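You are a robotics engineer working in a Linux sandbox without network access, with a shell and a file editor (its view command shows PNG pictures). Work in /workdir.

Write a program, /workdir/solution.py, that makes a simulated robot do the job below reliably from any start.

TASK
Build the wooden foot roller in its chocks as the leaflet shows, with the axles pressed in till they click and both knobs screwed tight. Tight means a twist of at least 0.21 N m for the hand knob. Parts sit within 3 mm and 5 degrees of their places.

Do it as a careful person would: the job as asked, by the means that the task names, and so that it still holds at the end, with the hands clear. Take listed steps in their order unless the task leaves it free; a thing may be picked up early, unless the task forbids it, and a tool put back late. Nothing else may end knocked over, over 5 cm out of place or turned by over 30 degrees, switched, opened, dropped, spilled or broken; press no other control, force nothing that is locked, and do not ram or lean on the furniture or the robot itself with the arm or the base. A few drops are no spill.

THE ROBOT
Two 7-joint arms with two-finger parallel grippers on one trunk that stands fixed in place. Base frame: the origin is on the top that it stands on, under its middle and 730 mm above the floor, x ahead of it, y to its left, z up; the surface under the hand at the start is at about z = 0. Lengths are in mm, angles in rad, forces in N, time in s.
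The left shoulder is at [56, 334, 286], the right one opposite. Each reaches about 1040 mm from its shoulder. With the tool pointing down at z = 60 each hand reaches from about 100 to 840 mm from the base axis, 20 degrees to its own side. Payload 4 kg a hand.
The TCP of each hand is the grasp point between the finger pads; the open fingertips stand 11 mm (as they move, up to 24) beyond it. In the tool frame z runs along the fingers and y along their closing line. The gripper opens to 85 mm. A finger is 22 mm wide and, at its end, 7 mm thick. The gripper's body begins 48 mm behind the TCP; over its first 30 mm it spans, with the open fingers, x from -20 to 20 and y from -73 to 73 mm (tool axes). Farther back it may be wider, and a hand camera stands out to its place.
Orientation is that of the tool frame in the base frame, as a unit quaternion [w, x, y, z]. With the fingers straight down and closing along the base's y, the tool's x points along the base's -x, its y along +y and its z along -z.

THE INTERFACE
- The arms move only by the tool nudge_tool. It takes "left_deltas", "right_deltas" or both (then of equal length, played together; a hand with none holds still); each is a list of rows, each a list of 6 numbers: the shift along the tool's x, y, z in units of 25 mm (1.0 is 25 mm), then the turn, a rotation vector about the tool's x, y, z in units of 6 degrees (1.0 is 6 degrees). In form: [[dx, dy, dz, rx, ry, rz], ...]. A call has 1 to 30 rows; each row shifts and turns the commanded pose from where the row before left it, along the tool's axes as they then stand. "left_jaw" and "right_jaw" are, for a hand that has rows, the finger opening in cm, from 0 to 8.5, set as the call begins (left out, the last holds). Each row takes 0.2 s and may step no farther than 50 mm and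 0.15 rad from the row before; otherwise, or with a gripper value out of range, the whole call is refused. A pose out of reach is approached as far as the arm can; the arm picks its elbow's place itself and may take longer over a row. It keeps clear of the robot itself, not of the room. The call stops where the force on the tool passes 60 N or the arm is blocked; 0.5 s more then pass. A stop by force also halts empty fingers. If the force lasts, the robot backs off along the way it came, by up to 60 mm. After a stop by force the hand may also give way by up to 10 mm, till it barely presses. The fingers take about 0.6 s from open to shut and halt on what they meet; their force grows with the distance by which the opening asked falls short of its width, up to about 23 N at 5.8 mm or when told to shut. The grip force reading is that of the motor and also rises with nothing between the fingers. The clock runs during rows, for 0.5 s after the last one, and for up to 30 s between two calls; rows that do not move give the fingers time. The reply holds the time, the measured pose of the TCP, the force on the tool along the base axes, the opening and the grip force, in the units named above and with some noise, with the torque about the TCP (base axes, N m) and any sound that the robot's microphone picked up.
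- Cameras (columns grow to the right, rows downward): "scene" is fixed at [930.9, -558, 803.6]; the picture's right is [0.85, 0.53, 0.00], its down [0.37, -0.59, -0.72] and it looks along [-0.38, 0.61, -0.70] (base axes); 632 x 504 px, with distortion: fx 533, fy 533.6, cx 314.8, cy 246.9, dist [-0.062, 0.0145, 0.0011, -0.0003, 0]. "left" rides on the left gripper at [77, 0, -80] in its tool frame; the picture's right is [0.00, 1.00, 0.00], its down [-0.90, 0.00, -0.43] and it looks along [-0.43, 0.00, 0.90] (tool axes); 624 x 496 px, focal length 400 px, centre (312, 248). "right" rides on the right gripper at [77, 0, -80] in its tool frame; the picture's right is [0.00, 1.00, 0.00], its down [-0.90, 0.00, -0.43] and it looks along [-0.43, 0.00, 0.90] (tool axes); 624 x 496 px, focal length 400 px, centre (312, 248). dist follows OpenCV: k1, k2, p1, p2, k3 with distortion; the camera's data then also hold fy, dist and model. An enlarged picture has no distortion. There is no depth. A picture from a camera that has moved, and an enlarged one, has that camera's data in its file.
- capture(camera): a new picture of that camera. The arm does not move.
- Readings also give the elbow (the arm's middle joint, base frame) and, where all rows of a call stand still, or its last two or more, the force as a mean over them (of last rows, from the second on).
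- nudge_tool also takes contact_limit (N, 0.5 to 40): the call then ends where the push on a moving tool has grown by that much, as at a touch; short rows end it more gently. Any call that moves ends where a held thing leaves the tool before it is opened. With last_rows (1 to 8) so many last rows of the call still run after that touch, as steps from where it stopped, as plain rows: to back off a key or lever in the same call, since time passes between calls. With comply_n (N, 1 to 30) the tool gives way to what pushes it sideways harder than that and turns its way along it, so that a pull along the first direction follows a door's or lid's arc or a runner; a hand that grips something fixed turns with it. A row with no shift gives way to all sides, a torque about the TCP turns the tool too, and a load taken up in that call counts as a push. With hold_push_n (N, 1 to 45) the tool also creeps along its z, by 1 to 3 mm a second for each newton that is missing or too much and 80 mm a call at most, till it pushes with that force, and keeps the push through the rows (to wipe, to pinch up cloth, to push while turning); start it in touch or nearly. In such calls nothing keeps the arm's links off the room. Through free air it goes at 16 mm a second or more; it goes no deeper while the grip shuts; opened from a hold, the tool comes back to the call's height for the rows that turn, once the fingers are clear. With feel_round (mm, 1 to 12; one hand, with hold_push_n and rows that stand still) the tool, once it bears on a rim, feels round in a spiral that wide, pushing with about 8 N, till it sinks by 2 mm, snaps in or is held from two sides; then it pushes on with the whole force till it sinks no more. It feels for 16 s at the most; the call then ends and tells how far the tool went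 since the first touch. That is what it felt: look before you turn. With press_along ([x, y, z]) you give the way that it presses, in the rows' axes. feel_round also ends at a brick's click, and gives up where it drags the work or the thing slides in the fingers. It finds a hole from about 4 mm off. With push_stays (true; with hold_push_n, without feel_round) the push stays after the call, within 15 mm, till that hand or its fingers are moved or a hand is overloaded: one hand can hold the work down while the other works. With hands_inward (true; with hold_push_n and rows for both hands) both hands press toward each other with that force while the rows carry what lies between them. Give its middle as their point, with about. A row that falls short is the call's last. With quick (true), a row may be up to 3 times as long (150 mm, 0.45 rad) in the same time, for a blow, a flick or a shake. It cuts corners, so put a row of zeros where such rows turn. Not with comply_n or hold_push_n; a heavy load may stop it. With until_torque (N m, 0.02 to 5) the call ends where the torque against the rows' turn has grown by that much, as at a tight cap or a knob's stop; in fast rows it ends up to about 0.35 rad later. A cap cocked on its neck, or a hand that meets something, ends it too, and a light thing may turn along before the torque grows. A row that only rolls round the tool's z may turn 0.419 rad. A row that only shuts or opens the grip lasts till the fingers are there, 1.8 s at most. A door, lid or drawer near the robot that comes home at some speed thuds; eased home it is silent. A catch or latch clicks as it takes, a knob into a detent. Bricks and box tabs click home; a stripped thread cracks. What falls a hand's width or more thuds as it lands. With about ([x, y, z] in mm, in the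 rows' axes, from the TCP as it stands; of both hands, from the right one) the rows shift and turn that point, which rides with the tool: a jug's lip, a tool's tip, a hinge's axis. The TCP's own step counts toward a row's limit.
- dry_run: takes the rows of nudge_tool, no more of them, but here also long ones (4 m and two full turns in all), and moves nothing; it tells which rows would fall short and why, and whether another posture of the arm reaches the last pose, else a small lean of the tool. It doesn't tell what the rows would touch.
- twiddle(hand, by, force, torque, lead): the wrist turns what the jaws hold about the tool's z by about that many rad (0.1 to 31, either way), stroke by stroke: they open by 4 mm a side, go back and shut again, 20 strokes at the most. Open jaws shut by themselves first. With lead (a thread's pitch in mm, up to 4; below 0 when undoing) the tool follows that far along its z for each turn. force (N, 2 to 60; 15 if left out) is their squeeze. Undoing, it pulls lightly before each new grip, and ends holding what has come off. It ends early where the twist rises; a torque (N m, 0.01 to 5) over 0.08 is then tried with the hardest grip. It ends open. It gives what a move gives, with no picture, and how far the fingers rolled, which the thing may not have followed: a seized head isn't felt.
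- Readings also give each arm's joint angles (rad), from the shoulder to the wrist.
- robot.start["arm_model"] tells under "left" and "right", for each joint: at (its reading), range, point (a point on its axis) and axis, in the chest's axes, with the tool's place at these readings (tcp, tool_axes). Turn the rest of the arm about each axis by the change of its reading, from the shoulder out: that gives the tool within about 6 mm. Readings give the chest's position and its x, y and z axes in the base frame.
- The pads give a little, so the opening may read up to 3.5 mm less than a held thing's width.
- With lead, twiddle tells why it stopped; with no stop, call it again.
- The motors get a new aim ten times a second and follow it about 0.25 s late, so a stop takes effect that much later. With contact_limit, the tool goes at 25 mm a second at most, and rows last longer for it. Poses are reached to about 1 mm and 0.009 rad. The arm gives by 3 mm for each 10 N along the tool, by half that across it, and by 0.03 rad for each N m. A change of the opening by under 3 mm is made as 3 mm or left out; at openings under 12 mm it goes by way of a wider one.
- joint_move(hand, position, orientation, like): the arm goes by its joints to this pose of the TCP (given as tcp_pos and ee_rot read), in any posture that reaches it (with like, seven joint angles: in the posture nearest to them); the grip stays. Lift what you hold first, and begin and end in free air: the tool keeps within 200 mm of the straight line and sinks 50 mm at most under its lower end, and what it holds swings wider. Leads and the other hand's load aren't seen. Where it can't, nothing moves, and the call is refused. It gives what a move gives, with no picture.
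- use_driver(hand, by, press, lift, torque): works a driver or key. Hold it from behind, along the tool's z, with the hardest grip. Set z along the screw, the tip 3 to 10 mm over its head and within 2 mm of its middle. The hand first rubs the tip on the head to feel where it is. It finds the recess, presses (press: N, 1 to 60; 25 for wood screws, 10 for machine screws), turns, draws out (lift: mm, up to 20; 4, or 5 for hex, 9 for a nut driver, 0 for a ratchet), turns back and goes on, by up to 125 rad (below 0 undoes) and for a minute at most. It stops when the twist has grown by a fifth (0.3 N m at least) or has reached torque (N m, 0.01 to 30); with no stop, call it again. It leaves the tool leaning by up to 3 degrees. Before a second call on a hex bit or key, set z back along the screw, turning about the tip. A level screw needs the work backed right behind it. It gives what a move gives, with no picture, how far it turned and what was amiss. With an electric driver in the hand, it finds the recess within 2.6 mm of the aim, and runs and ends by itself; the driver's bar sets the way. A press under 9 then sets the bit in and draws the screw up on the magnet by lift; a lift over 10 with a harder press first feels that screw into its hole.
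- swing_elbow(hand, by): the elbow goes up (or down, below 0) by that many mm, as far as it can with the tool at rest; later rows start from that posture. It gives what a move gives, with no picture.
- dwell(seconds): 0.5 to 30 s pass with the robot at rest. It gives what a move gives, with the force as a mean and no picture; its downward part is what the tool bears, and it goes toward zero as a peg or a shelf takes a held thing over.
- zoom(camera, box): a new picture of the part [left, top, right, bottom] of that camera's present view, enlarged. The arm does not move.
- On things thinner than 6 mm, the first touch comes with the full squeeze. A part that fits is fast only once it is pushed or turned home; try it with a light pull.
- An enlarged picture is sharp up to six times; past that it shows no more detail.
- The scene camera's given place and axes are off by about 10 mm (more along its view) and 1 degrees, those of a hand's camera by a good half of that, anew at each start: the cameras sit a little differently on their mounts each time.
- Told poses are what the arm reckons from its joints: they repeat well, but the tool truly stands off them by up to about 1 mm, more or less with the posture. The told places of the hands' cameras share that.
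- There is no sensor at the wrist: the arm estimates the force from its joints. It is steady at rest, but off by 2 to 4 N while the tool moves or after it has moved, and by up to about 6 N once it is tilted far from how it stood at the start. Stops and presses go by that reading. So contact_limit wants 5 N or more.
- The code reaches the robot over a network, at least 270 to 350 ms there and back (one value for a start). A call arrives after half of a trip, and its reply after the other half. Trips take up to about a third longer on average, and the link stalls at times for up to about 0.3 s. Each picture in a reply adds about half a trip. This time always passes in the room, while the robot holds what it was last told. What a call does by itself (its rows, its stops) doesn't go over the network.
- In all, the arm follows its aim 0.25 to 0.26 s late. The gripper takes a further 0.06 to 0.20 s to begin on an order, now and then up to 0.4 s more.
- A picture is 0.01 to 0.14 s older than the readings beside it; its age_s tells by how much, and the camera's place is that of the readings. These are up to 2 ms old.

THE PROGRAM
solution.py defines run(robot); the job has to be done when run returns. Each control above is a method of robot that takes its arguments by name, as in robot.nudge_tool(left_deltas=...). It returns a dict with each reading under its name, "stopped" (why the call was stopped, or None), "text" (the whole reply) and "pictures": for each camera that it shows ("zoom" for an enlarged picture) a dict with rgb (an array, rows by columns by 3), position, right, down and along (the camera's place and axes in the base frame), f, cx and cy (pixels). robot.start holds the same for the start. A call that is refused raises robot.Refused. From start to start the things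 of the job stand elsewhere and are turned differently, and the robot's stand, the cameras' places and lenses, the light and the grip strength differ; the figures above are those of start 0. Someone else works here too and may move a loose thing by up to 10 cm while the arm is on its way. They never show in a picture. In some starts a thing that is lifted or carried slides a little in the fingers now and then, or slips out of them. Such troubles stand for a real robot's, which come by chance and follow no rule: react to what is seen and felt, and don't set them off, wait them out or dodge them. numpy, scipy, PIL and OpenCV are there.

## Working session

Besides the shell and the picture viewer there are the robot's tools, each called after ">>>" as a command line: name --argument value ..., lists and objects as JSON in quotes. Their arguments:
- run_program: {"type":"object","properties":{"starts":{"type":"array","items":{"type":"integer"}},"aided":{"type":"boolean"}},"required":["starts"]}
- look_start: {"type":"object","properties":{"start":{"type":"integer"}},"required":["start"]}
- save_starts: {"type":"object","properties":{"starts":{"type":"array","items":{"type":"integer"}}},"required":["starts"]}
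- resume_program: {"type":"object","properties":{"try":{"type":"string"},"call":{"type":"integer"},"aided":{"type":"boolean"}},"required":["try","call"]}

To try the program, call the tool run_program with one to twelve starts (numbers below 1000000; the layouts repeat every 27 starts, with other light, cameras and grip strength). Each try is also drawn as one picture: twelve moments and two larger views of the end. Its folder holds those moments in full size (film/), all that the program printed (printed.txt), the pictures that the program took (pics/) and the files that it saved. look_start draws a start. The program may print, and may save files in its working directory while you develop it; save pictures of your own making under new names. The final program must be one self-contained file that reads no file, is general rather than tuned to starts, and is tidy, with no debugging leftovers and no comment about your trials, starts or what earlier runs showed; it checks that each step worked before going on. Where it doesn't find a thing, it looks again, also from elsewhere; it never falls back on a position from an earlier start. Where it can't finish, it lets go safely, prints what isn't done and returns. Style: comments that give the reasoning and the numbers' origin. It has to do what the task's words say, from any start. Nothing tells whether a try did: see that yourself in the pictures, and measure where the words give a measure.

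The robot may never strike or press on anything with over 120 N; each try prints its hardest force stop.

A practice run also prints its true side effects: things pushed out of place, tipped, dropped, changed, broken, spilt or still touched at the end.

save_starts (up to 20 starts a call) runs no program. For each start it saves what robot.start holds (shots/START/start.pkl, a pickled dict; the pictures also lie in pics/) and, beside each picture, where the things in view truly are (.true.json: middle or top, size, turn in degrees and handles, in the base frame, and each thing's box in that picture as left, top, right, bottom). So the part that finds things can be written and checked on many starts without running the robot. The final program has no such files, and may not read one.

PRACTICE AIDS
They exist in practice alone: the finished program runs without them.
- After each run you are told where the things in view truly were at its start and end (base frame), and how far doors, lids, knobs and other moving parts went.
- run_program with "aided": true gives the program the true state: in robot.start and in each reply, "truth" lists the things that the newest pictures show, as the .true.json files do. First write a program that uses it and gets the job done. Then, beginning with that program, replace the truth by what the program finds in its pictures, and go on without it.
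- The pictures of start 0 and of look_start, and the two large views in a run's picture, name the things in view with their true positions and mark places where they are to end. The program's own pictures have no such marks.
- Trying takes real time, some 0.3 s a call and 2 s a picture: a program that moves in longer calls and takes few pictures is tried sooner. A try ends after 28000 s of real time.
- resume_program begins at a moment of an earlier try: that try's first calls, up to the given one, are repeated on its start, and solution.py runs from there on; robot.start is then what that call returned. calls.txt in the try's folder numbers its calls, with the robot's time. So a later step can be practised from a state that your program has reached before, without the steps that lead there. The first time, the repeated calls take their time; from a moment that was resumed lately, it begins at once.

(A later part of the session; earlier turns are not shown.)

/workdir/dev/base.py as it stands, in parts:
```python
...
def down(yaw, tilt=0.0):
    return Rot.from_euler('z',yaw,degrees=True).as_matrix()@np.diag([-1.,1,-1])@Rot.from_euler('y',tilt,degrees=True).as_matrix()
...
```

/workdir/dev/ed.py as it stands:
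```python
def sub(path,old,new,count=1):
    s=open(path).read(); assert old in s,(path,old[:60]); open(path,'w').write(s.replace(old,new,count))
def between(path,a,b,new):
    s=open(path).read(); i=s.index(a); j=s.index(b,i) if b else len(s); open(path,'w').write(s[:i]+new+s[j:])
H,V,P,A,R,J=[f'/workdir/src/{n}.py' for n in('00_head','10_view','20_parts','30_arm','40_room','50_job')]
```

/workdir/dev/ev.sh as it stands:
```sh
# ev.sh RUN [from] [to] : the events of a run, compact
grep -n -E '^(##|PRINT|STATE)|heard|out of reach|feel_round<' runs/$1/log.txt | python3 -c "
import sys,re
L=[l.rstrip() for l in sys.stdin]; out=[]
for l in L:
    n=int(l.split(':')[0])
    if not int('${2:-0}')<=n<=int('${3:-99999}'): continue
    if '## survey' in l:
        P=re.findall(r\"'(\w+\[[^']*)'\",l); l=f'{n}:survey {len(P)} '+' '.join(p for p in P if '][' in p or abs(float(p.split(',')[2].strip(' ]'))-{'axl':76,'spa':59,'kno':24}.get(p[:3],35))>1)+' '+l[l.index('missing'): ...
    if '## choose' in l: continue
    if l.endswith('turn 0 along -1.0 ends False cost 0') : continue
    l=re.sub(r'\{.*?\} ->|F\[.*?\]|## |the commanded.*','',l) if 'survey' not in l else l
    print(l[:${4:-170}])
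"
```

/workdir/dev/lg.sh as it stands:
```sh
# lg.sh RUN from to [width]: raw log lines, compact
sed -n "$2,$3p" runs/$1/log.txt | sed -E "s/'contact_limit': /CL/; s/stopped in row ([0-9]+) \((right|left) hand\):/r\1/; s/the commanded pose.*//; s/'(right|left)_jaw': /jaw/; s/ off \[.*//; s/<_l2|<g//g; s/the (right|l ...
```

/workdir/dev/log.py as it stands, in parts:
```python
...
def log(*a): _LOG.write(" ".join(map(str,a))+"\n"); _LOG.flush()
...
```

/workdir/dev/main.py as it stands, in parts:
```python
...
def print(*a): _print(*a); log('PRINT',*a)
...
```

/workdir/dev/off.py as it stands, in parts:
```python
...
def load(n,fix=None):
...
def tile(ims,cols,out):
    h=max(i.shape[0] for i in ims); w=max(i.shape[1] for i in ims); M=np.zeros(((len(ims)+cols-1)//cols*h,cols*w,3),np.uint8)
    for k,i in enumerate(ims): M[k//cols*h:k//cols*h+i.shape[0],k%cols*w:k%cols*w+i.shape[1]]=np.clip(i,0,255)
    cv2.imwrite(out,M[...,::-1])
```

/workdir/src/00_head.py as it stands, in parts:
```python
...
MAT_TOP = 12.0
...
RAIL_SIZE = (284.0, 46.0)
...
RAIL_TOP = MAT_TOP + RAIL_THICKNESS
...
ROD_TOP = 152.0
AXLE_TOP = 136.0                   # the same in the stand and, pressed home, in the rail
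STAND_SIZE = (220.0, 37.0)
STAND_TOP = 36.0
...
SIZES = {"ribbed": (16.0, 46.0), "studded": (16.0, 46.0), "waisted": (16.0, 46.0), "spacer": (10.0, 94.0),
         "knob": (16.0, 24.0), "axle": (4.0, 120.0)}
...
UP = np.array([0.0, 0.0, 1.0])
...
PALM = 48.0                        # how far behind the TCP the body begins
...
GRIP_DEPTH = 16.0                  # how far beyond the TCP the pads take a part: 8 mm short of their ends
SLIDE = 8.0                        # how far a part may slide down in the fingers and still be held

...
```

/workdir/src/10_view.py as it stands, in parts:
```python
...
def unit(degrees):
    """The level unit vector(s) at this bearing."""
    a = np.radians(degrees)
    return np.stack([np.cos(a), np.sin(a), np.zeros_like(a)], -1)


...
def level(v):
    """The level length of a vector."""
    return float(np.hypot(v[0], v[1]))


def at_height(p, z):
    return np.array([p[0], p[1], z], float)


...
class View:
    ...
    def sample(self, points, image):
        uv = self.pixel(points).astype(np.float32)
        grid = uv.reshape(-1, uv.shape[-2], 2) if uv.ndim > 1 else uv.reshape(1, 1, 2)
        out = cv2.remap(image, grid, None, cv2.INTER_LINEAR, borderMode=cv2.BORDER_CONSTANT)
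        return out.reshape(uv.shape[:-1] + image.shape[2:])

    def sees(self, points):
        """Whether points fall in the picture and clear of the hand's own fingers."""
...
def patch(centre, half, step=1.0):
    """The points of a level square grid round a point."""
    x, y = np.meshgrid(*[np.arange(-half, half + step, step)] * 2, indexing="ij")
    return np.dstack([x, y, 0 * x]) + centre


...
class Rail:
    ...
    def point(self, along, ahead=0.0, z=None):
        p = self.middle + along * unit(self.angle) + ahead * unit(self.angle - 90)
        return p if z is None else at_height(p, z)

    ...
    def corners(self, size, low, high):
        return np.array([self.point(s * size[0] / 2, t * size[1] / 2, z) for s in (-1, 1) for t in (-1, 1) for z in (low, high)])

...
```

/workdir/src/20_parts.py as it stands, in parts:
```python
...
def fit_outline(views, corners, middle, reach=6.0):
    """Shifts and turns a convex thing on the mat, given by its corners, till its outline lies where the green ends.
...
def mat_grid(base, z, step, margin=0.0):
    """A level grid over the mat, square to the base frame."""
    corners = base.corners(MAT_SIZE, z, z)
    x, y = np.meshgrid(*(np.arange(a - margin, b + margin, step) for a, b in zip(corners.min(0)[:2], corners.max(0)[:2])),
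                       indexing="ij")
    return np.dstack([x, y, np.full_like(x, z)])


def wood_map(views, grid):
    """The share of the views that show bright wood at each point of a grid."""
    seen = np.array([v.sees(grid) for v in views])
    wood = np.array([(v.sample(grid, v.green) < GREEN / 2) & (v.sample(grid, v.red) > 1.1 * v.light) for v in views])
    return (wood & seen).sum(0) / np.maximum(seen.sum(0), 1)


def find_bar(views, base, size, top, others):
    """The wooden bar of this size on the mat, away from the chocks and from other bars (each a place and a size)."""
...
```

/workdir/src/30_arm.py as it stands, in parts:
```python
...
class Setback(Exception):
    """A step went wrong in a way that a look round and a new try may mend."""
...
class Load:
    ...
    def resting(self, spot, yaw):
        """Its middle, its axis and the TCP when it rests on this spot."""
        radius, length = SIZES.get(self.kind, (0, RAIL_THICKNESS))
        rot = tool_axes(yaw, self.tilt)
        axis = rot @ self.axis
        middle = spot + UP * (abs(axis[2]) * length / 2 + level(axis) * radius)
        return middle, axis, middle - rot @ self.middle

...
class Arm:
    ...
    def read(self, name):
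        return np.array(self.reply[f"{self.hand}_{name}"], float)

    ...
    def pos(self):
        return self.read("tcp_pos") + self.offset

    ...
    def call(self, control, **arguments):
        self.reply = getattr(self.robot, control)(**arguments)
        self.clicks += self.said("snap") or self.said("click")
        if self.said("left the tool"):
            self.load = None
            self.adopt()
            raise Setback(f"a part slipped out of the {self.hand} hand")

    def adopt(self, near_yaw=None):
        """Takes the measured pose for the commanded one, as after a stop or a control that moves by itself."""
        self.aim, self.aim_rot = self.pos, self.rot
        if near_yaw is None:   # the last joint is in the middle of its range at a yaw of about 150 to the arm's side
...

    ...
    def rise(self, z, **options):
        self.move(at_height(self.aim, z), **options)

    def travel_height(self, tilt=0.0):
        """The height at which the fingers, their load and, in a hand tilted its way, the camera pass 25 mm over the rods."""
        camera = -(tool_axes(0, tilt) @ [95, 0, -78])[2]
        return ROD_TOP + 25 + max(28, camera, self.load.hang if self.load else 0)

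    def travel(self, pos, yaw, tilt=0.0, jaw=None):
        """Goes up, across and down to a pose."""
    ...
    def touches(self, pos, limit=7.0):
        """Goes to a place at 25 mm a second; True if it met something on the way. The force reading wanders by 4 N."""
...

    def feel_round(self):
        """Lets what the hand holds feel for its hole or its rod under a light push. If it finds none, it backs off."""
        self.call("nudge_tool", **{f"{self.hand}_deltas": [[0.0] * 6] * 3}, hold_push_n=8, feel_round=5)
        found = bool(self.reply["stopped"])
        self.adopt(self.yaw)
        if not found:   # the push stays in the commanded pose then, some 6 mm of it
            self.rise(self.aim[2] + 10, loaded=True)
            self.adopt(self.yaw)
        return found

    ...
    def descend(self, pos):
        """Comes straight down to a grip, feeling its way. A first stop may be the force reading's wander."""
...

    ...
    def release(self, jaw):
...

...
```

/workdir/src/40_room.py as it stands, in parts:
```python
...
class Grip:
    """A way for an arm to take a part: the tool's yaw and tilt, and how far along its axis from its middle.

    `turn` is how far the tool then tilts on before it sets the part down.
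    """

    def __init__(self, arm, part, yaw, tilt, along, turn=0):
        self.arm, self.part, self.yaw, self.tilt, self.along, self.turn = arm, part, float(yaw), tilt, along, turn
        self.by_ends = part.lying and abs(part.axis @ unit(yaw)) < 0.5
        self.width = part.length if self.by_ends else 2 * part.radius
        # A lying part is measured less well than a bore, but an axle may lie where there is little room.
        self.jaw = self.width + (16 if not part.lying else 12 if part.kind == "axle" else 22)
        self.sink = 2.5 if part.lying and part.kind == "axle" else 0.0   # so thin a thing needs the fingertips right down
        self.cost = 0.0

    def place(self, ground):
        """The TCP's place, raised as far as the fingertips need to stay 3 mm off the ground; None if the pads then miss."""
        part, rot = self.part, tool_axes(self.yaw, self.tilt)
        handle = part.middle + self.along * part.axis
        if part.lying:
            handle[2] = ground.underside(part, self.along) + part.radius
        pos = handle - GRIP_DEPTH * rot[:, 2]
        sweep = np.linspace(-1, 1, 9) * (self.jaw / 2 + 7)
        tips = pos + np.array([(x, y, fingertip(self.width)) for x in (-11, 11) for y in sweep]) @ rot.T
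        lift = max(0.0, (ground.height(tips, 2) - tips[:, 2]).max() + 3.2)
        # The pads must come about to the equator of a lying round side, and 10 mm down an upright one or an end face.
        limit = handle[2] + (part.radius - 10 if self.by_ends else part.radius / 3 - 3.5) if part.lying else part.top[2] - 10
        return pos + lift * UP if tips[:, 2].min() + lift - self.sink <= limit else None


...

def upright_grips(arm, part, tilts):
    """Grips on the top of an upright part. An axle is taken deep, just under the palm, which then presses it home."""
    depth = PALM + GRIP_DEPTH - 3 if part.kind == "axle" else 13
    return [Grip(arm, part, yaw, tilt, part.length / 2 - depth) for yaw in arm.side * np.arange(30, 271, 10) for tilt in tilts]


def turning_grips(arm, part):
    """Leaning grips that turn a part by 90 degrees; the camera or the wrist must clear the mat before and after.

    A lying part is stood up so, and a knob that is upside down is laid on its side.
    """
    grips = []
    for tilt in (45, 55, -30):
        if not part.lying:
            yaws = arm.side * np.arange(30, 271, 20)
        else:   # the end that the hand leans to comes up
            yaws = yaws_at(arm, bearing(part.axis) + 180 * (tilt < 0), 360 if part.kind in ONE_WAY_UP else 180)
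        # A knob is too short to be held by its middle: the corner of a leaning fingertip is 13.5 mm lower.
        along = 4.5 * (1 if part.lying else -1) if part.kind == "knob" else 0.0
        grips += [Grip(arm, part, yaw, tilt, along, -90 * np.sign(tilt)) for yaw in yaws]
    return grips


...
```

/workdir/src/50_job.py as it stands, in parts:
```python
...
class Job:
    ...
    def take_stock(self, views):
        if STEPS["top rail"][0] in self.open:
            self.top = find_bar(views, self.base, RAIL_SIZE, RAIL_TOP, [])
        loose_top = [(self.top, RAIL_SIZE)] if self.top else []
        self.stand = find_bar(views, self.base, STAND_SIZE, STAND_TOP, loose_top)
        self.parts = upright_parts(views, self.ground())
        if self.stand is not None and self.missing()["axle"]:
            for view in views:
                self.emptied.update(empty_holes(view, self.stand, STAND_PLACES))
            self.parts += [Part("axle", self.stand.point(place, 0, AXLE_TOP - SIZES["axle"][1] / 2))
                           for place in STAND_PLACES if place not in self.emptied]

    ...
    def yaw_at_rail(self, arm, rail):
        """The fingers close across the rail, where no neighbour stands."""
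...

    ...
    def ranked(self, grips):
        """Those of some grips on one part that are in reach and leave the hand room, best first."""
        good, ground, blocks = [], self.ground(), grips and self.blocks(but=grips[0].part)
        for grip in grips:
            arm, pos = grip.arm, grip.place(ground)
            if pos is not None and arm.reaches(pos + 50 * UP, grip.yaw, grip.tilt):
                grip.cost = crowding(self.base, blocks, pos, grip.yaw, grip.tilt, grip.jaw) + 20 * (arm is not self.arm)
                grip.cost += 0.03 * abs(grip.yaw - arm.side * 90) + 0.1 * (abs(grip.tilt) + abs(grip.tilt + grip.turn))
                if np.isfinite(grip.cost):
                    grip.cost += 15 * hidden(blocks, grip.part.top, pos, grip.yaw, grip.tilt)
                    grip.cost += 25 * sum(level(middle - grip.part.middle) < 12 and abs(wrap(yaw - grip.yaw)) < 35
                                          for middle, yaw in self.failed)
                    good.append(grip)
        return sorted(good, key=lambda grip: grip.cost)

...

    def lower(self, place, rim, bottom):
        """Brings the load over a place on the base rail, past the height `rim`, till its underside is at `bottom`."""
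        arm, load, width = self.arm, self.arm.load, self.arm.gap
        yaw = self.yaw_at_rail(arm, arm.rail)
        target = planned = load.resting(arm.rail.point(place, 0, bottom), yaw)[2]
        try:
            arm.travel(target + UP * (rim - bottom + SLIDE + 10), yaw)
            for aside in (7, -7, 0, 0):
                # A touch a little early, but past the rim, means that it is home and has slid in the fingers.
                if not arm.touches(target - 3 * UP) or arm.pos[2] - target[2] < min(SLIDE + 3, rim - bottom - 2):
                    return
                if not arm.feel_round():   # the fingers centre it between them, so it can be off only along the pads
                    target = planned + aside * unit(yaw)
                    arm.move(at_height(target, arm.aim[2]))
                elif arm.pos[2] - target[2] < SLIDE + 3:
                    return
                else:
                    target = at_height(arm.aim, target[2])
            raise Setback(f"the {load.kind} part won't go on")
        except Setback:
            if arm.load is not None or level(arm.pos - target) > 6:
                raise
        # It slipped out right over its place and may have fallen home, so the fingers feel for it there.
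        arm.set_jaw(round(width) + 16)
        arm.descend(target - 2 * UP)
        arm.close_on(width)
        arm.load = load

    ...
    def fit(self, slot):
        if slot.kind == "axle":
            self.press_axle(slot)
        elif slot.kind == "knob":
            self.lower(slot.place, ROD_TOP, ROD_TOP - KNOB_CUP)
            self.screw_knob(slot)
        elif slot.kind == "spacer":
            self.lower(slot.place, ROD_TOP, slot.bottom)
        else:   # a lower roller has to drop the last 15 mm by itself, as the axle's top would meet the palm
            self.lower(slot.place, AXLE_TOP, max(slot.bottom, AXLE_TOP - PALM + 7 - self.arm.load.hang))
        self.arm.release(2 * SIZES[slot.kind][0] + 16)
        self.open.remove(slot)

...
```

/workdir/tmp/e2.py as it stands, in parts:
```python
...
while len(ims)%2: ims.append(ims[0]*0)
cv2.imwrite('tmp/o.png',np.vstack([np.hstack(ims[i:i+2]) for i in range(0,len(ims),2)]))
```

```bash
cd /workdir && for s in 30 49; do n=$(grep -n 'fit_top_rail' runs/019_start$s/log.txt | head -1 | cut -d: -f1); echo == $s $n; bash dev/lg.sh 019_start$s $n 9999 175 | grep -v -E 'survey<|PIC v[0-9]+ survey|go_home|park' | head -34; done
```

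```text
== 30 797
1337.0 r travel<fit_top_rail<advance  {jaw8.5} -> [423.7, -70.8, 259.9] y-99.0 F[1.0, -1.6, -0.9] gap 84.9 
   PIC v187 fit_top_rail
1339.2 r travel<fit_top_rail<advance  {jaw5.6} -> [419.1, -101.0, 205.5] y-98.5 F[0.6, -0.3, -0.4] gap 56.1 
1340.4 r travel<fit_top_rail<advance   -> [418.9, -100.1, 170.2] y-98.5 F[1.7, -1.9, 0.5] gap 56.1 
1341.5 r descend<fit_top_rail<advance   -> [418.9, -100.2, 170.3] y-98.5 F[1.5, -2.1, 0.7] gap 56.1 
1347.7 r touches<descend<fit_top_rail  {CL7.0} -> [418.8, -101.4, 37.5] y-98.4 F[0.1, -1.1, -1.2] gap 56.1 
   PIC v188 fit_top_rail
1350.4 r set_jaw<close_on<fit_top_rail  {jaw0.0} -> [418.9, -101.5, 37.8] y-98.4 F[-0.4, -1.5, -1.3] gap 45.9 
1352.0 r rise<fit_top_rail<advance   -> [419.0, -101.0, 63.2] y-98.4 F[1.2, -0.4, -2.2] gap 45.9 
1353.2 r t2<lower   -> [479.3, -89.2, 63.0] y-94.5 F[-27.6, -13.0, 4.7] gap 45.9 
PRINT Setback: the right arm fell short of a pose.
1355.1 l set_jaw<release<let_go  {jaw4.6} -> [379.5, 539.8, 341.3] y90.0 F[0.9, -0.3, -1.1] gap 45.9 
1356.3 l riseo_home<let_go   -> [378.7, 540.0, 402.1] y90.0 F[0.1, -0.6, -0.1] gap 45.9 
1359.0 r rise<travel<put_down   -> [495.7, -81.7, 205.0] y-93.4 F[0.7, -1.4, -2.9] gap 45.9 
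PRINT Setback: the right arm fell short of a pose.
1360.5 r travel<put_down   -> [418.4, -101.0, 204.6] y-98.0 F[0.9, -0.1, -1.6] gap 45.9 
1362.3 r travel<put_down   -> [418.0, -100.8, 67.4] y-98.0 F[0.8, -2.1, -1.7] gap 45.9 
1364.8 r touches<put_down  {CL7.0} -> [418.5, -101.0, 38.1] y-98.0 F[0.3, -0.1, -0.9] gap 45.9 ['r8 TOUCH']
1366.4 r set_jaw<release<put_down  {jaw6.2} -> [418.5, -101.0, 38.0] y-98.0 F[0.2, -0.4, -0.7] gap 62.3 
1368.0 r rise<put_down   -> [418.2, -101.2, 88.8] y-98.0 F[2.1, 0.4, -1.9] gap 62.3 
## put_down knob[474.3, 123.0, 24.0]
1370.5 r riseo_home<let_go   -> [419.4, -101.3, 399.9] y-98.1 F[0.3, -1.0, -1.8] gap 62.3 
1377.3 r travel<survey  {jaw8.5} -> [494.0, -474.0, 310.7] y-89.8 F[0.2, -0.9, -2.0] gap 85.2 
1379.6 r travel<survey  {jaw8.5} -> [492.4, -363.8, 310.3] y-89.7 F[0.4, -1.7, -0.2] gap 85.2 
1382.0 r travel<survey  {jaw8.5} -> [492.2, -254.3, 309.8] y-89.8 F[1.6, -1.5, 0.1] gap 85.2 
1384.3 r travel<survey  {jaw8.5} -> [490.8, -144.0, 309.6] y-89.8 F[-0.6, -1.1, -1.0] gap 85.2 
1386.6 r travel<survey  {jaw8.5} -> [491.0, -34.4, 310.2] y-89.8 F[0.6, -1.0, -1.4] gap 85.2 
1393.7 l travel<survey  {jaw8.5} -> [493.0, 324.1, 309.9] y90.0 F[-0.1, 0.0, 0.5] gap 85.2 
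1396.2 l travel<survey  {jaw8.5} -> [493.3, 214.5, 310.5] y90.0 F[-1.2, 2.4, 1.7] gap 85.2 
1398.7 l travel<survey  {jaw8.5} -> [493.5, 103.8, 310.2] y90.0 F[-0.4, 2.6, -1.2] gap 85.2 
1401.0 l travel<survey  {jaw8.5} -> [493.7, -5.4, 309.8] y90.0 F[0.2, 0.4, -0.1] gap 85.2 
1403.5 l travel<survey  {jaw8.5} -> [493.4, -115.7, 310.3] y90.0 F[1.2, 1.3, -0.4] gap 85.2 
## survey ['knob[452.6, 249.0, 24.0]', 'knob[474.9, 124.0, 24.0]'] stand (array([ 436.9, -374.8,   36. ]), np.float64(90.0131847583623)) top (array([ 417.8, -102. ,   28. ]), 
1414.6 r travel<fit_top_rail<advance  {jaw8.5} -> [420.5, -71.4, 259.3] y-98.0 F[1.2, -2.1, -0.8] gap 85.2 
== 49 861
1432.2 r rise<travel<fit_top_rail   -> [534.3, -197.8, 205.2] y-90.0 F[-0.6, -0.6, -1.0] gap 35.6 
1434.3 r travel<fit_top_rail<advance  {jaw8.5} -> [423.7, -45.0, 260.6] y-90.2 F[-0.8, -0.3, -1.2] gap 85.2 
   PIC v191 fit_top_rail
1436.4 r travel<fit_top_rail<advance  {jaw5.6} -> [424.3, -75.1, 204.9] y-90.2 F[-0.4, -1.8, -1.4] gap 56.4 
1437.6 r travel<fit_top_rail<advance   -> [424.2, -74.8, 170.4] y-90.2 F[-0.4, -2.4, -1.4] gap 56.4 
1438.7 r descend<fit_top_rail<advance   -> [424.2, -74.7, 170.7] y-90.2 F[-0.4, -2.4, -1.5] gap 56.4 
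1444.9 r touches<descend<fit_top_rail  {CL7.0} -> [424.7, -74.7, 37.9] y-89.7 F[-0.9, -2.4, -1.2] gap 56.4 
   PIC v192 fit_top_rail
1447.7 r set_jaw<close_on<fit_top_rail  {jaw0.0} -> [424.6, -74.8, 38.0] y-90.2 F[-0.4, -1.6, -1.2] gap 46.0 
1449.3 r rise<fit_top_rail<advance   -> [424.9, -74.6, 62.8] y-90.2 F[-1.4, -0.2, -4.2] gap 46.0 
1450.3 r t2<lower   -> [443.8, -74.9, 62.9] y-90.2 F[-1.0, -1.3, -1.5] gap 46.0 
1452.2 r t2<lower  {jaw6.0} -> [488.7, -72.4, 67.0] y-89.4 F[-33.0, -3.6, 14.4] gap 54.8 ['heard: pop']
1454.4 r set_jaw<t2<lower  {jaw0.0} -> [504.5, -71.8, 72.5] y-89.4 F[-6.3, 0.2, 14.1] gap 0.0 
STATE INJECT rail f=0.17 [('ribbed', [-79, 13], 56, 19), ('studde', [81, 30], 100, 161), ('waiste', [1, 15], 56, 23), ('studde', [-40, 13], 56, 19), ('ribbed', [81, 14], 56, 1
PRINT Setback: injected rail.
1456.2 l riseo_home<let_go   -> [379.7, 540.6, 400.0] y90.1 F[-0.8, 0.1, -0.5] gap 85.2 
1460.2 r set_jaw<release<let_go  {jaw1.0} -> [503.7, -75.0, 63.1] y-89.7 F[-0.8, -0.7, -0.9] gap 10.0 
1463.5 r riseo_home<let_go   -> [503.7, -75.8, 399.5] y-89.7 F[0.9, -1.9, -1.9] gap 10.0 
1470.6 r travel<survey  {jaw8.5} -> [494.5, -475.9, 311.1] y-90.3 F[-0.3, -1.3, -0.8] gap 85.2 
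1473.0 r travel<survey  {jaw8.5} -> [494.1, -366.2, 311.5] y-90.3 F[-0.3, -0.5, -0.7] gap 85.2 
1475.3 r travel<survey  {jaw8.5} -> [493.7, -255.2, 311.0] y-90.3 F[-0.2, -0.9, -0.8] gap 85.2 
1477.6 r travel<survey  {jaw8.5} -> [493.8, -145.3, 311.9] y-90.3 F[-1.2, -2.9, -1.0] gap 85.2 
1480.0 r travel<survey  {jaw8.5} -> [492.9, -35.4, 311.6] y-90.0 F[-0.1, -1.3, -1.0] gap 85.2 
1487.6 l travel<survey  {jaw8.5} -> [495.2, 324.3, 308.9] y90.0 F[-0.1, 0.4, 0.3] gap 85.2 
1490.0 l travel<survey  {jaw8.5} -> [494.2, 214.9, 309.2] y90.2 F[-0.7, 0.6, 0.5] gap 84.8 
1492.3 l travel<survey  {jaw8.5} -> [494.9, 104.7, 308.9] y90.2 F[0.7, 0.3, 0.7] gap 84.8 
1494.6 l travel<survey  {jaw8.5} -> [494.2, -5.2, 309.0] y90.2 F[-0.8, -0.5, -0.1] gap 84.8 
1497.0 l travel<survey  {jaw8.5} -> [494.2, -115.5, 308.6] y89.9 F[-0.9, 0.6, 0.2] gap 85.2 
## survey ['knob[461.1, 296.8, 24.0]', 'knob[559.4, 125.8, 24.0]'] stand (array([ 440.5, -375.7,   36. ]), np.float64(89.90726458438574)) top (array([452.8, -74.9,  28. ]), np
1508.3 r travel<fit_top_rail<advance  {jaw8.5} -> [453.6, -44.0, 261.0] y-89.6 F[-0.9, -0.8, -1.2] gap 85.2 
   PIC v203 fit_top_rail
1511.4 r travel<fit_top_rail<advance  {jaw5.6} -> [451.6, 35.4, 205.6] y-89.6 F[-1.3, -0.8, -0.5] gap 56.4 
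1512.6 r travel<fit_top_rail<advance   -> [451.8, 35.2, 171.1] y-89.6 F[0.2, -1.3, -1.5] gap 56.4 
1513.7 r descend<fit_top_rail<advance   -> [451.7, 35.3, 171.1] y-89.6 F[0.2, -1.2, -1.5] gap 56.4 
```

```bash
cd /workdir && bash dev/ev.sh 019_start32 60 1250 210 | grep -v -E 'sight (axle|ribbed|studded|waisted|spacer)\[[^]]*\]$|turn 0 along (10.0|34.0|-1.0) ends False cost [0-9] |press_axle'
```

```text
94:survey 19 ribbed[284.2, -390.9, 16.0][-0.98, 0.17, 0.0] missing {}
106:take True right yaw -90 tilt 0 turn 0 along -1.0 ends False cost 25 load [ 1.6 -0.  15.3]
126:take True right yaw -90 tilt 0 turn 0 along -1.0 ends False cost 25 load [-1.  -0.  14.9]
129:222.0 r touches<lower<_l2   [483.4, -113.5, 91.4] y-90.1  gap 8.0 ['heard: snap', 'stopped in row 7 (right hand): TOUCH']
144:take True right yaw -90 tilt 0 turn 0 along -1.0 ends False cost 29 load [-1.6 -0.  14.9]
146:249.3 r t2<lower<_l2   [460.6, -148.1, 251.2] y-90.5  gap 21.7 ['heard: thud']
148:STATE INJECT axle f=0.56 [('ribbed', [-320, -190], 15, 90), ('axle', [-60, -59], 32, 90)]
149:PRINT Setback: injected axle.
217:survey 17 axle[424.4, -131.6, 16.0][-0.9, 0.44, 0.0] ribbed[281.9, -392.4, 16.0][-0.98, 0.17, 0.0] missing {}
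229:take True right yaw -90 tilt 0 turn 0 along -1.0 ends False cost 25 load [-0.7 -0.  15.3]
248:take True right yaw -90 tilt 0 turn 0 along -1.0 ends False cost 25 load [-0.1  0.  14.6]
260:sight axle[428.3, -135.0, 16.0][-0.9, 0.44, 0.0]
261:take False right yaw -26 tilt 0 turn 0 along 0 ends False cost inf load None
266:sight axle[427.2, -133.8, 16.0][-0.91, 0.42, 0.0]
275:take True right yaw -205 tilt 20 turn 0 along 0 ends False cost 76 load [-4.1 -0.  28.9]
283:put_down axle[549.6, -402.4, 16.0][0.0, 1.0, -0.0]
290:sight axle[548.6, -400.4, 16.0][0.0, 1.0, 0.0]
299:take True right yaw -90 tilt 0 turn 0 along -50 ends False cost 25 load [49.8  0.  22.2]
312:579.5 l feel_round<lower<_l2   [485.8, 9.4, 90.2] y89.4  gap 8.0 ['the left tool went since the first touch: [2.1, 6.3, -12.5]', 'stopped in row 3 (left hand): it sank and bears again, or is held from two s
331:take True left yaw 90 tilt 0 turn 0 along 10.0 ends False cost 25 load [-0.5 -0.  26.1]
349:take True left yaw 90 tilt 0 turn 0 along 10.0 ends False cost 25 load [ 0.   0.  25.8]
367:take True left yaw 90 tilt 0 turn 0 along 10.0 ends False cost 25 load [ 0.1  0.  27.4]
385:PRINT Setback: a part slipped out of the right hand.
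386:707.2 l set_jaw<release<let_go   [378.6, 539.3, 339.0] y90.0  gap 59.7 ['heard: thud, thud']
454:survey 11 ribbed[283.7, -391.6, 16.0][-0.98, 0.17, 0.0] studded[254.5, -153.6, 16.0][0.17, 0.98, 0.0] missing {}
466:PRINT Setback: a part slipped out of the right hand.
534:survey 11 ribbed[285.3, -389.7, 16.0][-0.98, 0.17, 0.0] studded[700.1, -1.4, 16.0][0.0, 1.0, 0.0] missing {}
547:take True right yaw -90 tilt 0 turn 0 along 10.0 ends False cost 25 load [-0.2 -0.  27.2]
549:994.7 r t2<lower<_l2   [483.5, -153.8, 227.7] y-90.0  gap 44.8 ['heard: thud']
551:STATE INJECT roller f=0.62 [('ribbed', [-100, 64], 27, 90), ('spacer', [-81, 190], 14, 105)]
557:PRINT Setback: the fingers shut to 8 mm where 30 were expected.
625:survey 10 ribbed[541.2, -175.1, 28.0][0.98, 0.17, 0.0] ribbed[281.6, -392.1, 16.0][-0.98, 0.17, 0.0] studded[256.2, -153.4, 16.0][0.0, 1.0, 0.0] missing {'spacer': 1}
638:take True right yaw -90 tilt 0 turn 0 along 10.0 ends False cost 25 load [-0.6 -0.  27.4]
656:take True right yaw -90 tilt 0 turn 0 along 10.0 ends False cost 25 load [ 0.4  0.  25.9]
674:take True right yaw -180 tilt 0 turn 0 along 10.0 ends False cost 28 load [ 0.1 -0.  27.4]
692:take True right yaw -90 tilt 0 turn 0 along 10.0 ends False cost 25 load [-1.4 -0.  26.7]
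700:1277.0 r travel<take<g   -> [227.4, -382.2, 205.7] y169.9  gap 85.1 ['right hand out of reach, approached as far as the arm can: row 1 (row 1: joint 4 at its end (1 is at the shoulder); short by 11.0 mm and
702:sight ribbed[293.6, -390.1, 16.0][-0.99, 0.1, 0.0]
711:take True right yaw -186 tilt -30 turn 90 along 0.0 ends False cost 26 load [ 3.2  0.  19.9]
719:put_down ribbed[499.6, -402.4, 35.0]
734:take True right yaw -90 tilt 0 turn 0 along 10.0 ends False cost 25 load [-0.  -0.  26.2]
739:STATE INJECT roller f=1.15 [('ribbed', [-100, 64], 27, 90), ('ribbed', [-41, 0], 97, 180), ('spacer', [-81, 190], 14, 105)]
749:sight ribbed[548.2, -173.1, 28.0][0.99, 0.1, 0.0]
757:take True right yaw -174 tilt -30 turn 90 along 0.0 ends False cost 37 load [-0.2 -0.  17.5]
765:put_down ribbed[574.6, -302.4, 35.0]
780:take True right yaw -90 tilt 0 turn 0 along 10.0 ends False cost 25 load [ 0.   0.  26.2]
790:PRINT Setback: the studded part is not where it was seen.
857:survey 4 studded[253.5, -153.3, 16.0][0.0, 1.0, 0.0] missing {'spacer': 1}
862:PRINT Setback: the studded part is not where it was seen.
929:survey 4 studded[702.9, -118.9, 16.0][0.0, 1.0, 0.0] missing {'spacer': 1}
934:sight studded[710.9, -129.9, 16.0][-0.99, 0.1, 0.0]
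935:take False right yaw -6 tilt 45 turn -90 along 0.0 ends False cost 9 load None
941:PRINT Setback: the studded part is not where it was seen.
944:1704.4 r rise<go_home<let_go   -> [608.0, -173.4, 313.3] y-5.8  gap 85.1 ['right hand out of reach, approached as far as the arm can: row 4 (row 4: joint 6 at its end (1 is at the shoulder); short by 19.0 m
1008:survey 4 studded[700.8, -189.8, 16.0][0.0, 1.0, 0.0] missing {'spacer': 1}
1013:sight studded[710.8, -183.8, 16.0][-1.0, 0.05, 0.0]
1014:take False right yaw -3 tilt 45 turn -90 along 0.0 ends False cost 9 load None
1020:PRINT Setback: the studded part is not where it was seen.
1023:1834.3 r rise<go_home<let_go   -> [619.0, -213.0, 305.2] y-3.3  gap 85.1 ['right hand out of reach, approached as far as the arm can: row 4 (row 4: joint 6 at its end (1 is at the shoulder); short by 29.0 
1087:survey 4 studded[702.3, -117.4, 16.0][0.0, 1.0, 0.0] missing {'spacer': 1}
1092:sight studded[700.3, -122.4, 16.0][0.1, 0.99, 0.0]
1100:PRINT Setback: the fingers shut to 0 mm where 32 were expected.
1168:survey 4 studded[254.5, -153.7, 16.0][0.0, 1.0, 0.0] missing {'spacer': 1}
1173:PRINT Setback: the studded part is not where it was seen.
1240:survey 4 studded[700.3, -271.1, 16.0][0.0, 1.0, 0.0] missing {'spacer': 1}
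1245:PRINT Setback: the studded part is not where it was seen.
```

```bash
cd /workdir && bash dev/lg.sh 019_start32 374 387 200; bash dev/lg.sh 019_start32 455 468 200; grep -h -B7 'slipped out' runs/014_*/log.txt | cut -c1-200 | grep -v PIC | tail -16
```

```text
686.5 l travel<park<use   -> [378.5, 539.4, 339.0] y90.0 F[0.2, -0.6, 0.6] gap 48.8 
689.9 r travel<take  {jaw4.8} -> [640.6, -338.0, 205.2] y-90.2 F[0.1, -0.2, -0.5] gap 48.1 
692.2 r travel<take   -> [642.0, -337.4, 151.9] y-90.2 F[1.0, -0.8, -1.2] gap 48.1 
   PIC v093 sight
## sight studded[641.7, -337.5, 35.0]
694.1 r descend<take   -> [642.0, -337.5, 151.8] y-90.2 F[1.1, -0.8, -1.1] gap 48.1 
698.8 r touches<descend<take  {CL7.0} -> [641.9, -337.8, 59.7] y-90.2 F[0.8, 0.2, -2.1] gap 48.1 
   PIC v094 sight
## sight studded[641.4, -338.0, 35.0]
701.6 r set_jaw<close_on<take  {jaw0.0} -> [642.0, -337.7, 60.0] y-90.2 F[1.2, 0.1, -1.5] gap 31.5 
703.5 r rise<take   -> [642.3, -338.1, 85.0] y-90.2 F[0.7, 0.1, -1.1] gap 31.5 
PRINT Setback: a part slipped out of the right hand.
707.2 l set_jaw<release<let_go  {jaw5.9} -> [378.6, 539.3, 339.0] y90.0 F[0.3, -0.5, 0.4] gap 59.7 ['heard: thud, thud']
708.5 l riseo_home<let_go   -> [378.2, 539.2, 399.4] y90.0 F[-1.6, 0.1, 1.1] gap 59.7 
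## choose right ribbed[574.5, -256.4, 35.0] cost 0 yaw -90.0 Slot(kind='ribbed', place=-80.0, bottom=28.0)
834.7 r travel<take  {jaw4.8} -> [574.1, -256.2, 205.6] y-89.9 F[0.3, -0.4, -1.9] gap 48.1 
836.2 r travel<take   -> [574.2, -256.4, 151.5] y-89.9 F[0.6, -0.5, -2.1] gap 48.1 
   PIC v125 sight
## sight ribbed[574.7, -256.3, 35.0]
838.2 r descend<take   -> [574.3, -256.4, 151.7] y-89.9 F[0.6, -0.5, -2.1] gap 48.1 
842.9 r touches<descend<take  {CL7.0} -> [574.8, -256.9, 62.1] y-89.9 F[1.2, -0.3, -0.7] gap 48.1 
   PIC v126 sight
## sight ribbed[574.7, -256.4, 35.0]
845.5 r set_jaw<close_on<take  {jaw0.0} -> [575.1, -256.6, 62.8] y-89.9 F[1.6, -0.2, -0.6] gap 30.4 
847.2 r rise<take   -> [574.9, -256.7, 87.6] y-89.9 F[1.2, 0.2, -1.9] gap 28.3 
PRINT Setback: a part slipped out of the right hand.
849.4 l riseo_home<let_go   -> [380.2, 539.6, 401.0] y90.0 F[-0.7, -0.5, 0.4] gap 85.1 
851.9 l go_home<let_go joint_move  -> [380.9, 539.1, 400.1] y90.0 F[-0.3, -0.4, -0.1] gap 85.1 
256.4 r touches<descend<take  {'contact_limit': 7.0} -> [436.1, -275.8, 90.7] y179.8 F[-0.1, 0.0, 0.8] gap 23.7 
258.4 r set_jaw<close_on<take  {'right_jaw': 0.0} -> [436.3, -276.0, 91.0] y179.8 F[-0.9, 1.5, 1.1] gap 8.0 
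260.1 r rise<take<g   -> [436.3, -276.2, 116.4] y179.8 F[-0.3, 0.2, -2.3] gap 8.0 
262.1 r rise<take<g   -> [436.9, -275.6, 252.0] y-179.7 F[-0.3, 1.0, -1.0] gap 8.0 
## take Load(kind='axle', hang=np.float64(75.04092134647811), tilt=0, shift=np.float64(1.2695602667790855))
265.2 r travel<lower<press_axle   -> [496.9, -37.7, 251.2] y-123.8 F[-1.1, 0.9, -0.7] gap 0.0 ['heard: thud', 'stopped in row 8 (right hand): the held thing left the tool']
PRINT Setback: a part slipped out of the right hand.
```

View /workdir/runs/019_start32/film.png

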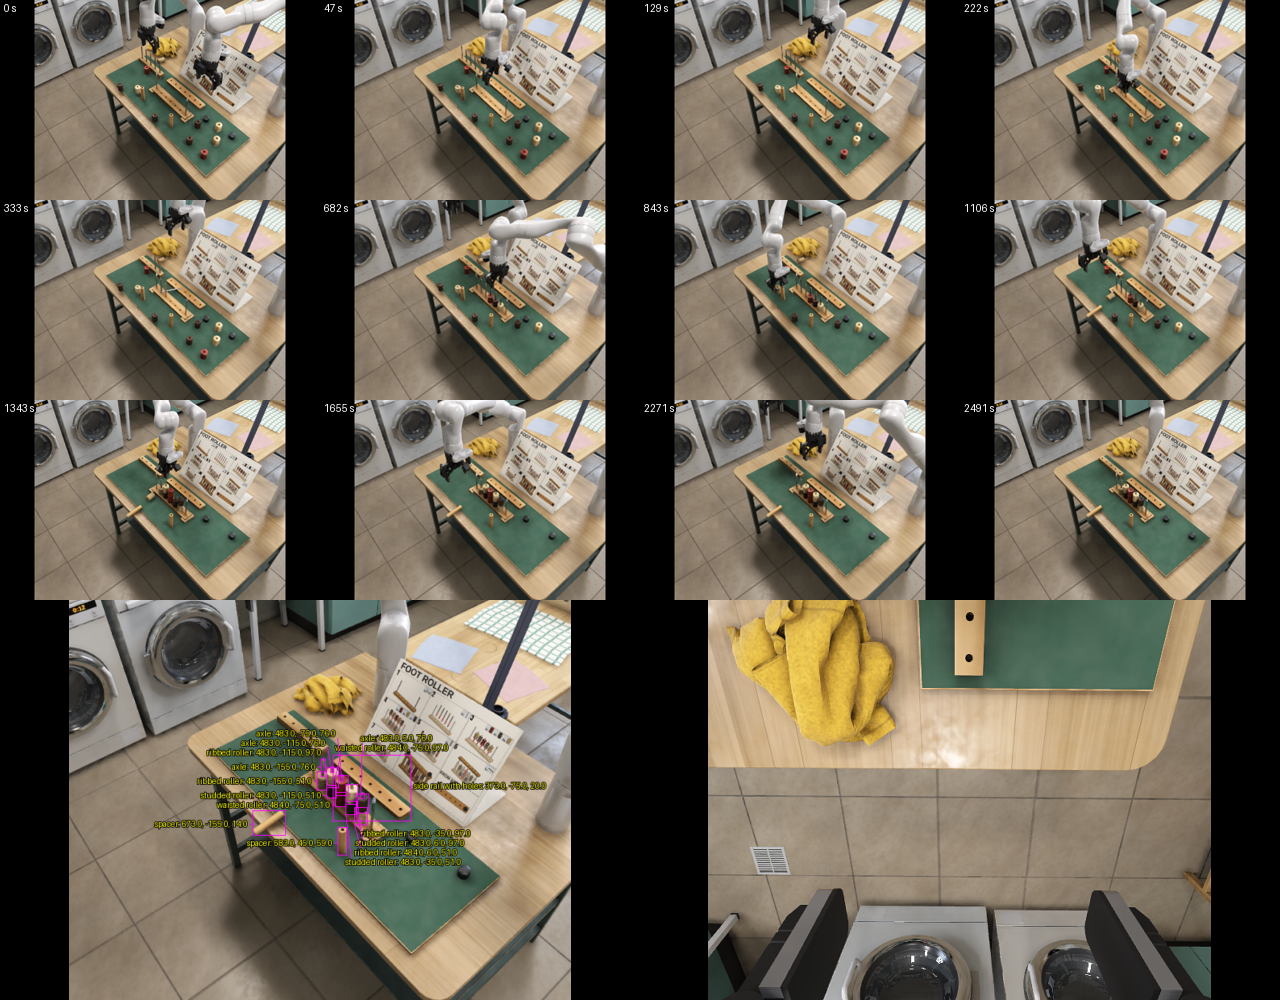

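```bash
cd /workdir
cat > tmp/e1.py <<'E'
import sys; sys.path.insert(0,'dev')
from off import *
import re
L=open('runs/019_start32/log.txt').read().split('\n')[557:625]
vs=[load('runs/019_start32/'+re.search(r'v\d+',l)[0]) for l in L if 'PIC' in l]
ims=[]
for P in ([673,-155,14],[254,-153,16]):
  P=np.array(P,float); k=0
  for v in sorted(vs,key=lambda v:level(v.pos-P)):
    if v.sees(P) and k<4:
        g=patch(P,75,.5); ims.append(v.sample(g,v.rgb)); k+=1
tile(ims,4,'tmp/o.png')
E
python3 tmp/e1.py
```

```text
(no output)
```

View /workdir/tmp/o.png

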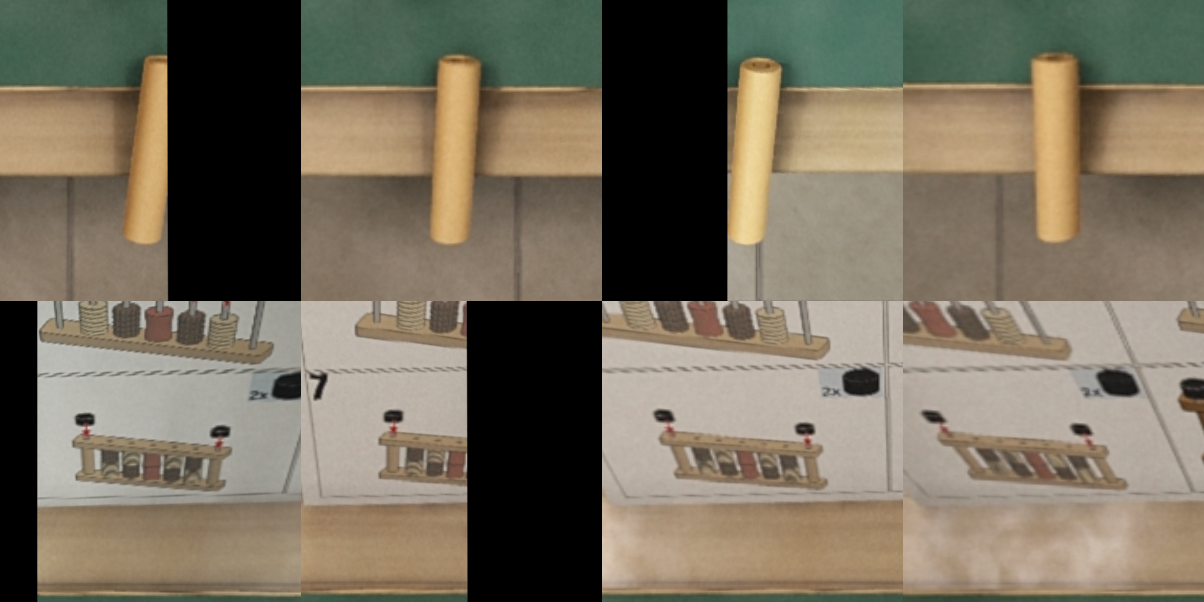

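```bash
cd /workdir && cat > tmp/p1.py <<'E'
from ed import *
sub(H,"SLIDE = 8.0                        # how far a part may slide down in the fingers and still be held",
      "SLIDE = 24.0                       # how far a part is allowed to have slid down in the fingers")
sub(A,'''camera pass 25 mm over the rods."""''','''camera pass well over the rods."""''')
sub(A,"return ROD_TOP + 25 + max(28, camera, self.load.hang if self.load else 0)","return ROD_TOP + 25 + max(28, camera, self.load.hang + SLIDE - 17 if self.load else 0)")
sub(A,'''        found = bool(self.reply["stopped"])
        self.adopt(self.yaw)
        if not found:   # the push stays in the commanded pose then, some 6 mm of it
            self.rise(self.aim[2] + 10, loaded=True)''','''        found = bool(self.reply["stopped"]) or self.clicks > before
        self.adopt(self.yaw)
        if not found:   # out of any hole that it may be in; some 6 mm of this only take the push away
            self.rise(self.aim[2] + 20, loaded=True)''')
sub(A,'''        self.call("nudge_tool", **{f"{self.hand}_deltas": [[0.0] * 6] * 3}, hold_push_n=8''','''        before = self.clicks
        self.call("nudge_tool", **{f"{self.hand}_deltas": [[0.0] * 6] * 3}, hold_push_n=8''')
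between(R,"def upright_grips(","def turning_grips(",'''def upright_grips(arm, part, tilts):
    """Grips on an upright part: with the whole length of the pads, so that it may slide a little, or with half of it.

    An axle is taken deeper still, just under the palm, which then presses it home.
    """
    depths = {"axle": [PALM + GRIP_DEPTH - 3], "knob": [13]}.get(part.kind, [28, 14])
    return [Grip(arm, part, yaw, tilt, part.length / 2 - depth, flaw=depths[0] - depth)
            for depth in depths for yaw in arm.side * np.arange(30, 271, 10) for tilt in tilts]


''')
sub(R,'''    `turn` is how far the tool then tilts on before it sets the part down.
''','''    `turn` is how far the tool then tilts on before it sets the part down; `flaw` adds to the grip's cost.
''')
sub(R,"def __init__(self, arm, part, yaw, tilt, along, turn=0):","def __init__(self, arm, part, yaw, tilt, along, turn=0, flaw=0.0):")
sub(R,"        self.cost = 0.0\n","        self.cost = self.flaw = flaw\n")
sub(J,"grip.cost += 0.03 * abs(grip.yaw - arm.side * 90) + 0.1 *","grip.cost += grip.flaw + 0.03 * abs(grip.yaw - arm.side * 90) + 0.1 *")
between(J,"    def lower(self","        except Setback:\n            if arm.load is not None or level",'''    def lower(self, place, rim, bottom):
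        """Brings the load over a place on the base rail, past the height `rim`, till it is felt to rest at `bottom`."""
        arm, load, width, clicks = self.arm, self.arm.load, self.arm.gap, self.arm.clicks
        yaw = self.yaw_at_rail(arm, arm.rail)
        target = planned = load.resting(arm.rail.point(place, 0, bottom), yaw)[2]
        # A lower roller has to slide down the last 30 mm by itself, as the axle's top would meet the palm.
        short = max(0.0, rim + 4 - PALM - target[2])
        try:
            arm.travel(target + UP * (rim - bottom + SLIDE + 8), yaw)
            for aside in (7, -7, 0, 0):
                if not arm.touches(target + UP * (short if short > 8 else -8)):
                    if short > 8:
                        return
                    raise Setback(f"there is nothing for the {load.kind} part to rest on")
                # An early touch, but past the rim, means that it is home and has slid in the fingers.
                if arm.clicks > clicks or arm.pos[2] - target[2] < min(SLIDE, rim - bottom - 2):
                    return
                if not arm.feel_round():   # the fingers centre it between them, so it can be off only along the pads
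                    target = planned + aside * unit(yaw)
                    arm.touches(at_height(target, arm.aim[2]))
                elif load.kind == "axle" or arm.pos[2] - target[2] < SLIDE:
                    return
                else:
                    target = at_height(arm.aim, target[2])
            raise Setback(f"the {load.kind} part won't go on")
''')
sub(J,"        arm.descend(target - 2 * UP)\n","        arm.descend(target + (short - 2) * UP)\n")
between(J,'''        elif slot.kind == "spacer":
            self.lower(''',"        self.arm.release(2 * SIZES",'''        else:
            self.lower(slot.place, ROD_TOP if slot.kind == "spacer" else AXLE_TOP, slot.bottom)
''')
sub(J,"self.top = find_bar(views, self.base, RAIL_SIZE, RAIL_TOP, [])","self.top = find_bar(views, self.base, RAIL_SIZE, RAIL_TOP, [])")
sub(J,"self.stand = find_bar(views, self.base, STAND_SIZE, STAND_TOP, loose_top)","self.stand = find_bar(views, self.base, STAND_SIZE, STAND_TOP, loose_top) or self.stand")
E
PYTHONPATH=dev python3 tmp/p1.py
cat > tmp/e1.py <<'E'
import sys; sys.path.insert(0,'dev')
from off import *
import re
L=open('runs/019_start37/log.txt').read().split('\n')[108:176]
vs=[load('runs/019_start37/'+re.search(r'v\d+',l)[0]) for l in L if 'PIC' in l]
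b=vs[0].rail
_r=refine_bar
def refine_bar(views,bar,size):
    print(bar.middle,bar.angle,fit_outline(views,bar.corners(size,MAT_TOP,bar.middle[2]),bar.middle)); return _r(views,bar,size)
top=find_bar(vs,b,RAIL_SIZE,RAIL_TOP,[]); print(find_bar(vs,b,STAND_SIZE,STAND_TOP,[(top,RAIL_SIZE)]))
grid=mat_grid(b,STAND_TOP,1.); w=wood_map(vs,grid); tile([np.dstack([w*255]*3)]+[v.sample(grid,v.rgb) for v in vs if v.d['hand']=='right'][1:3],1,'tmp/o.png')
E
python3 tmp/e1.py
```

```text
None
```

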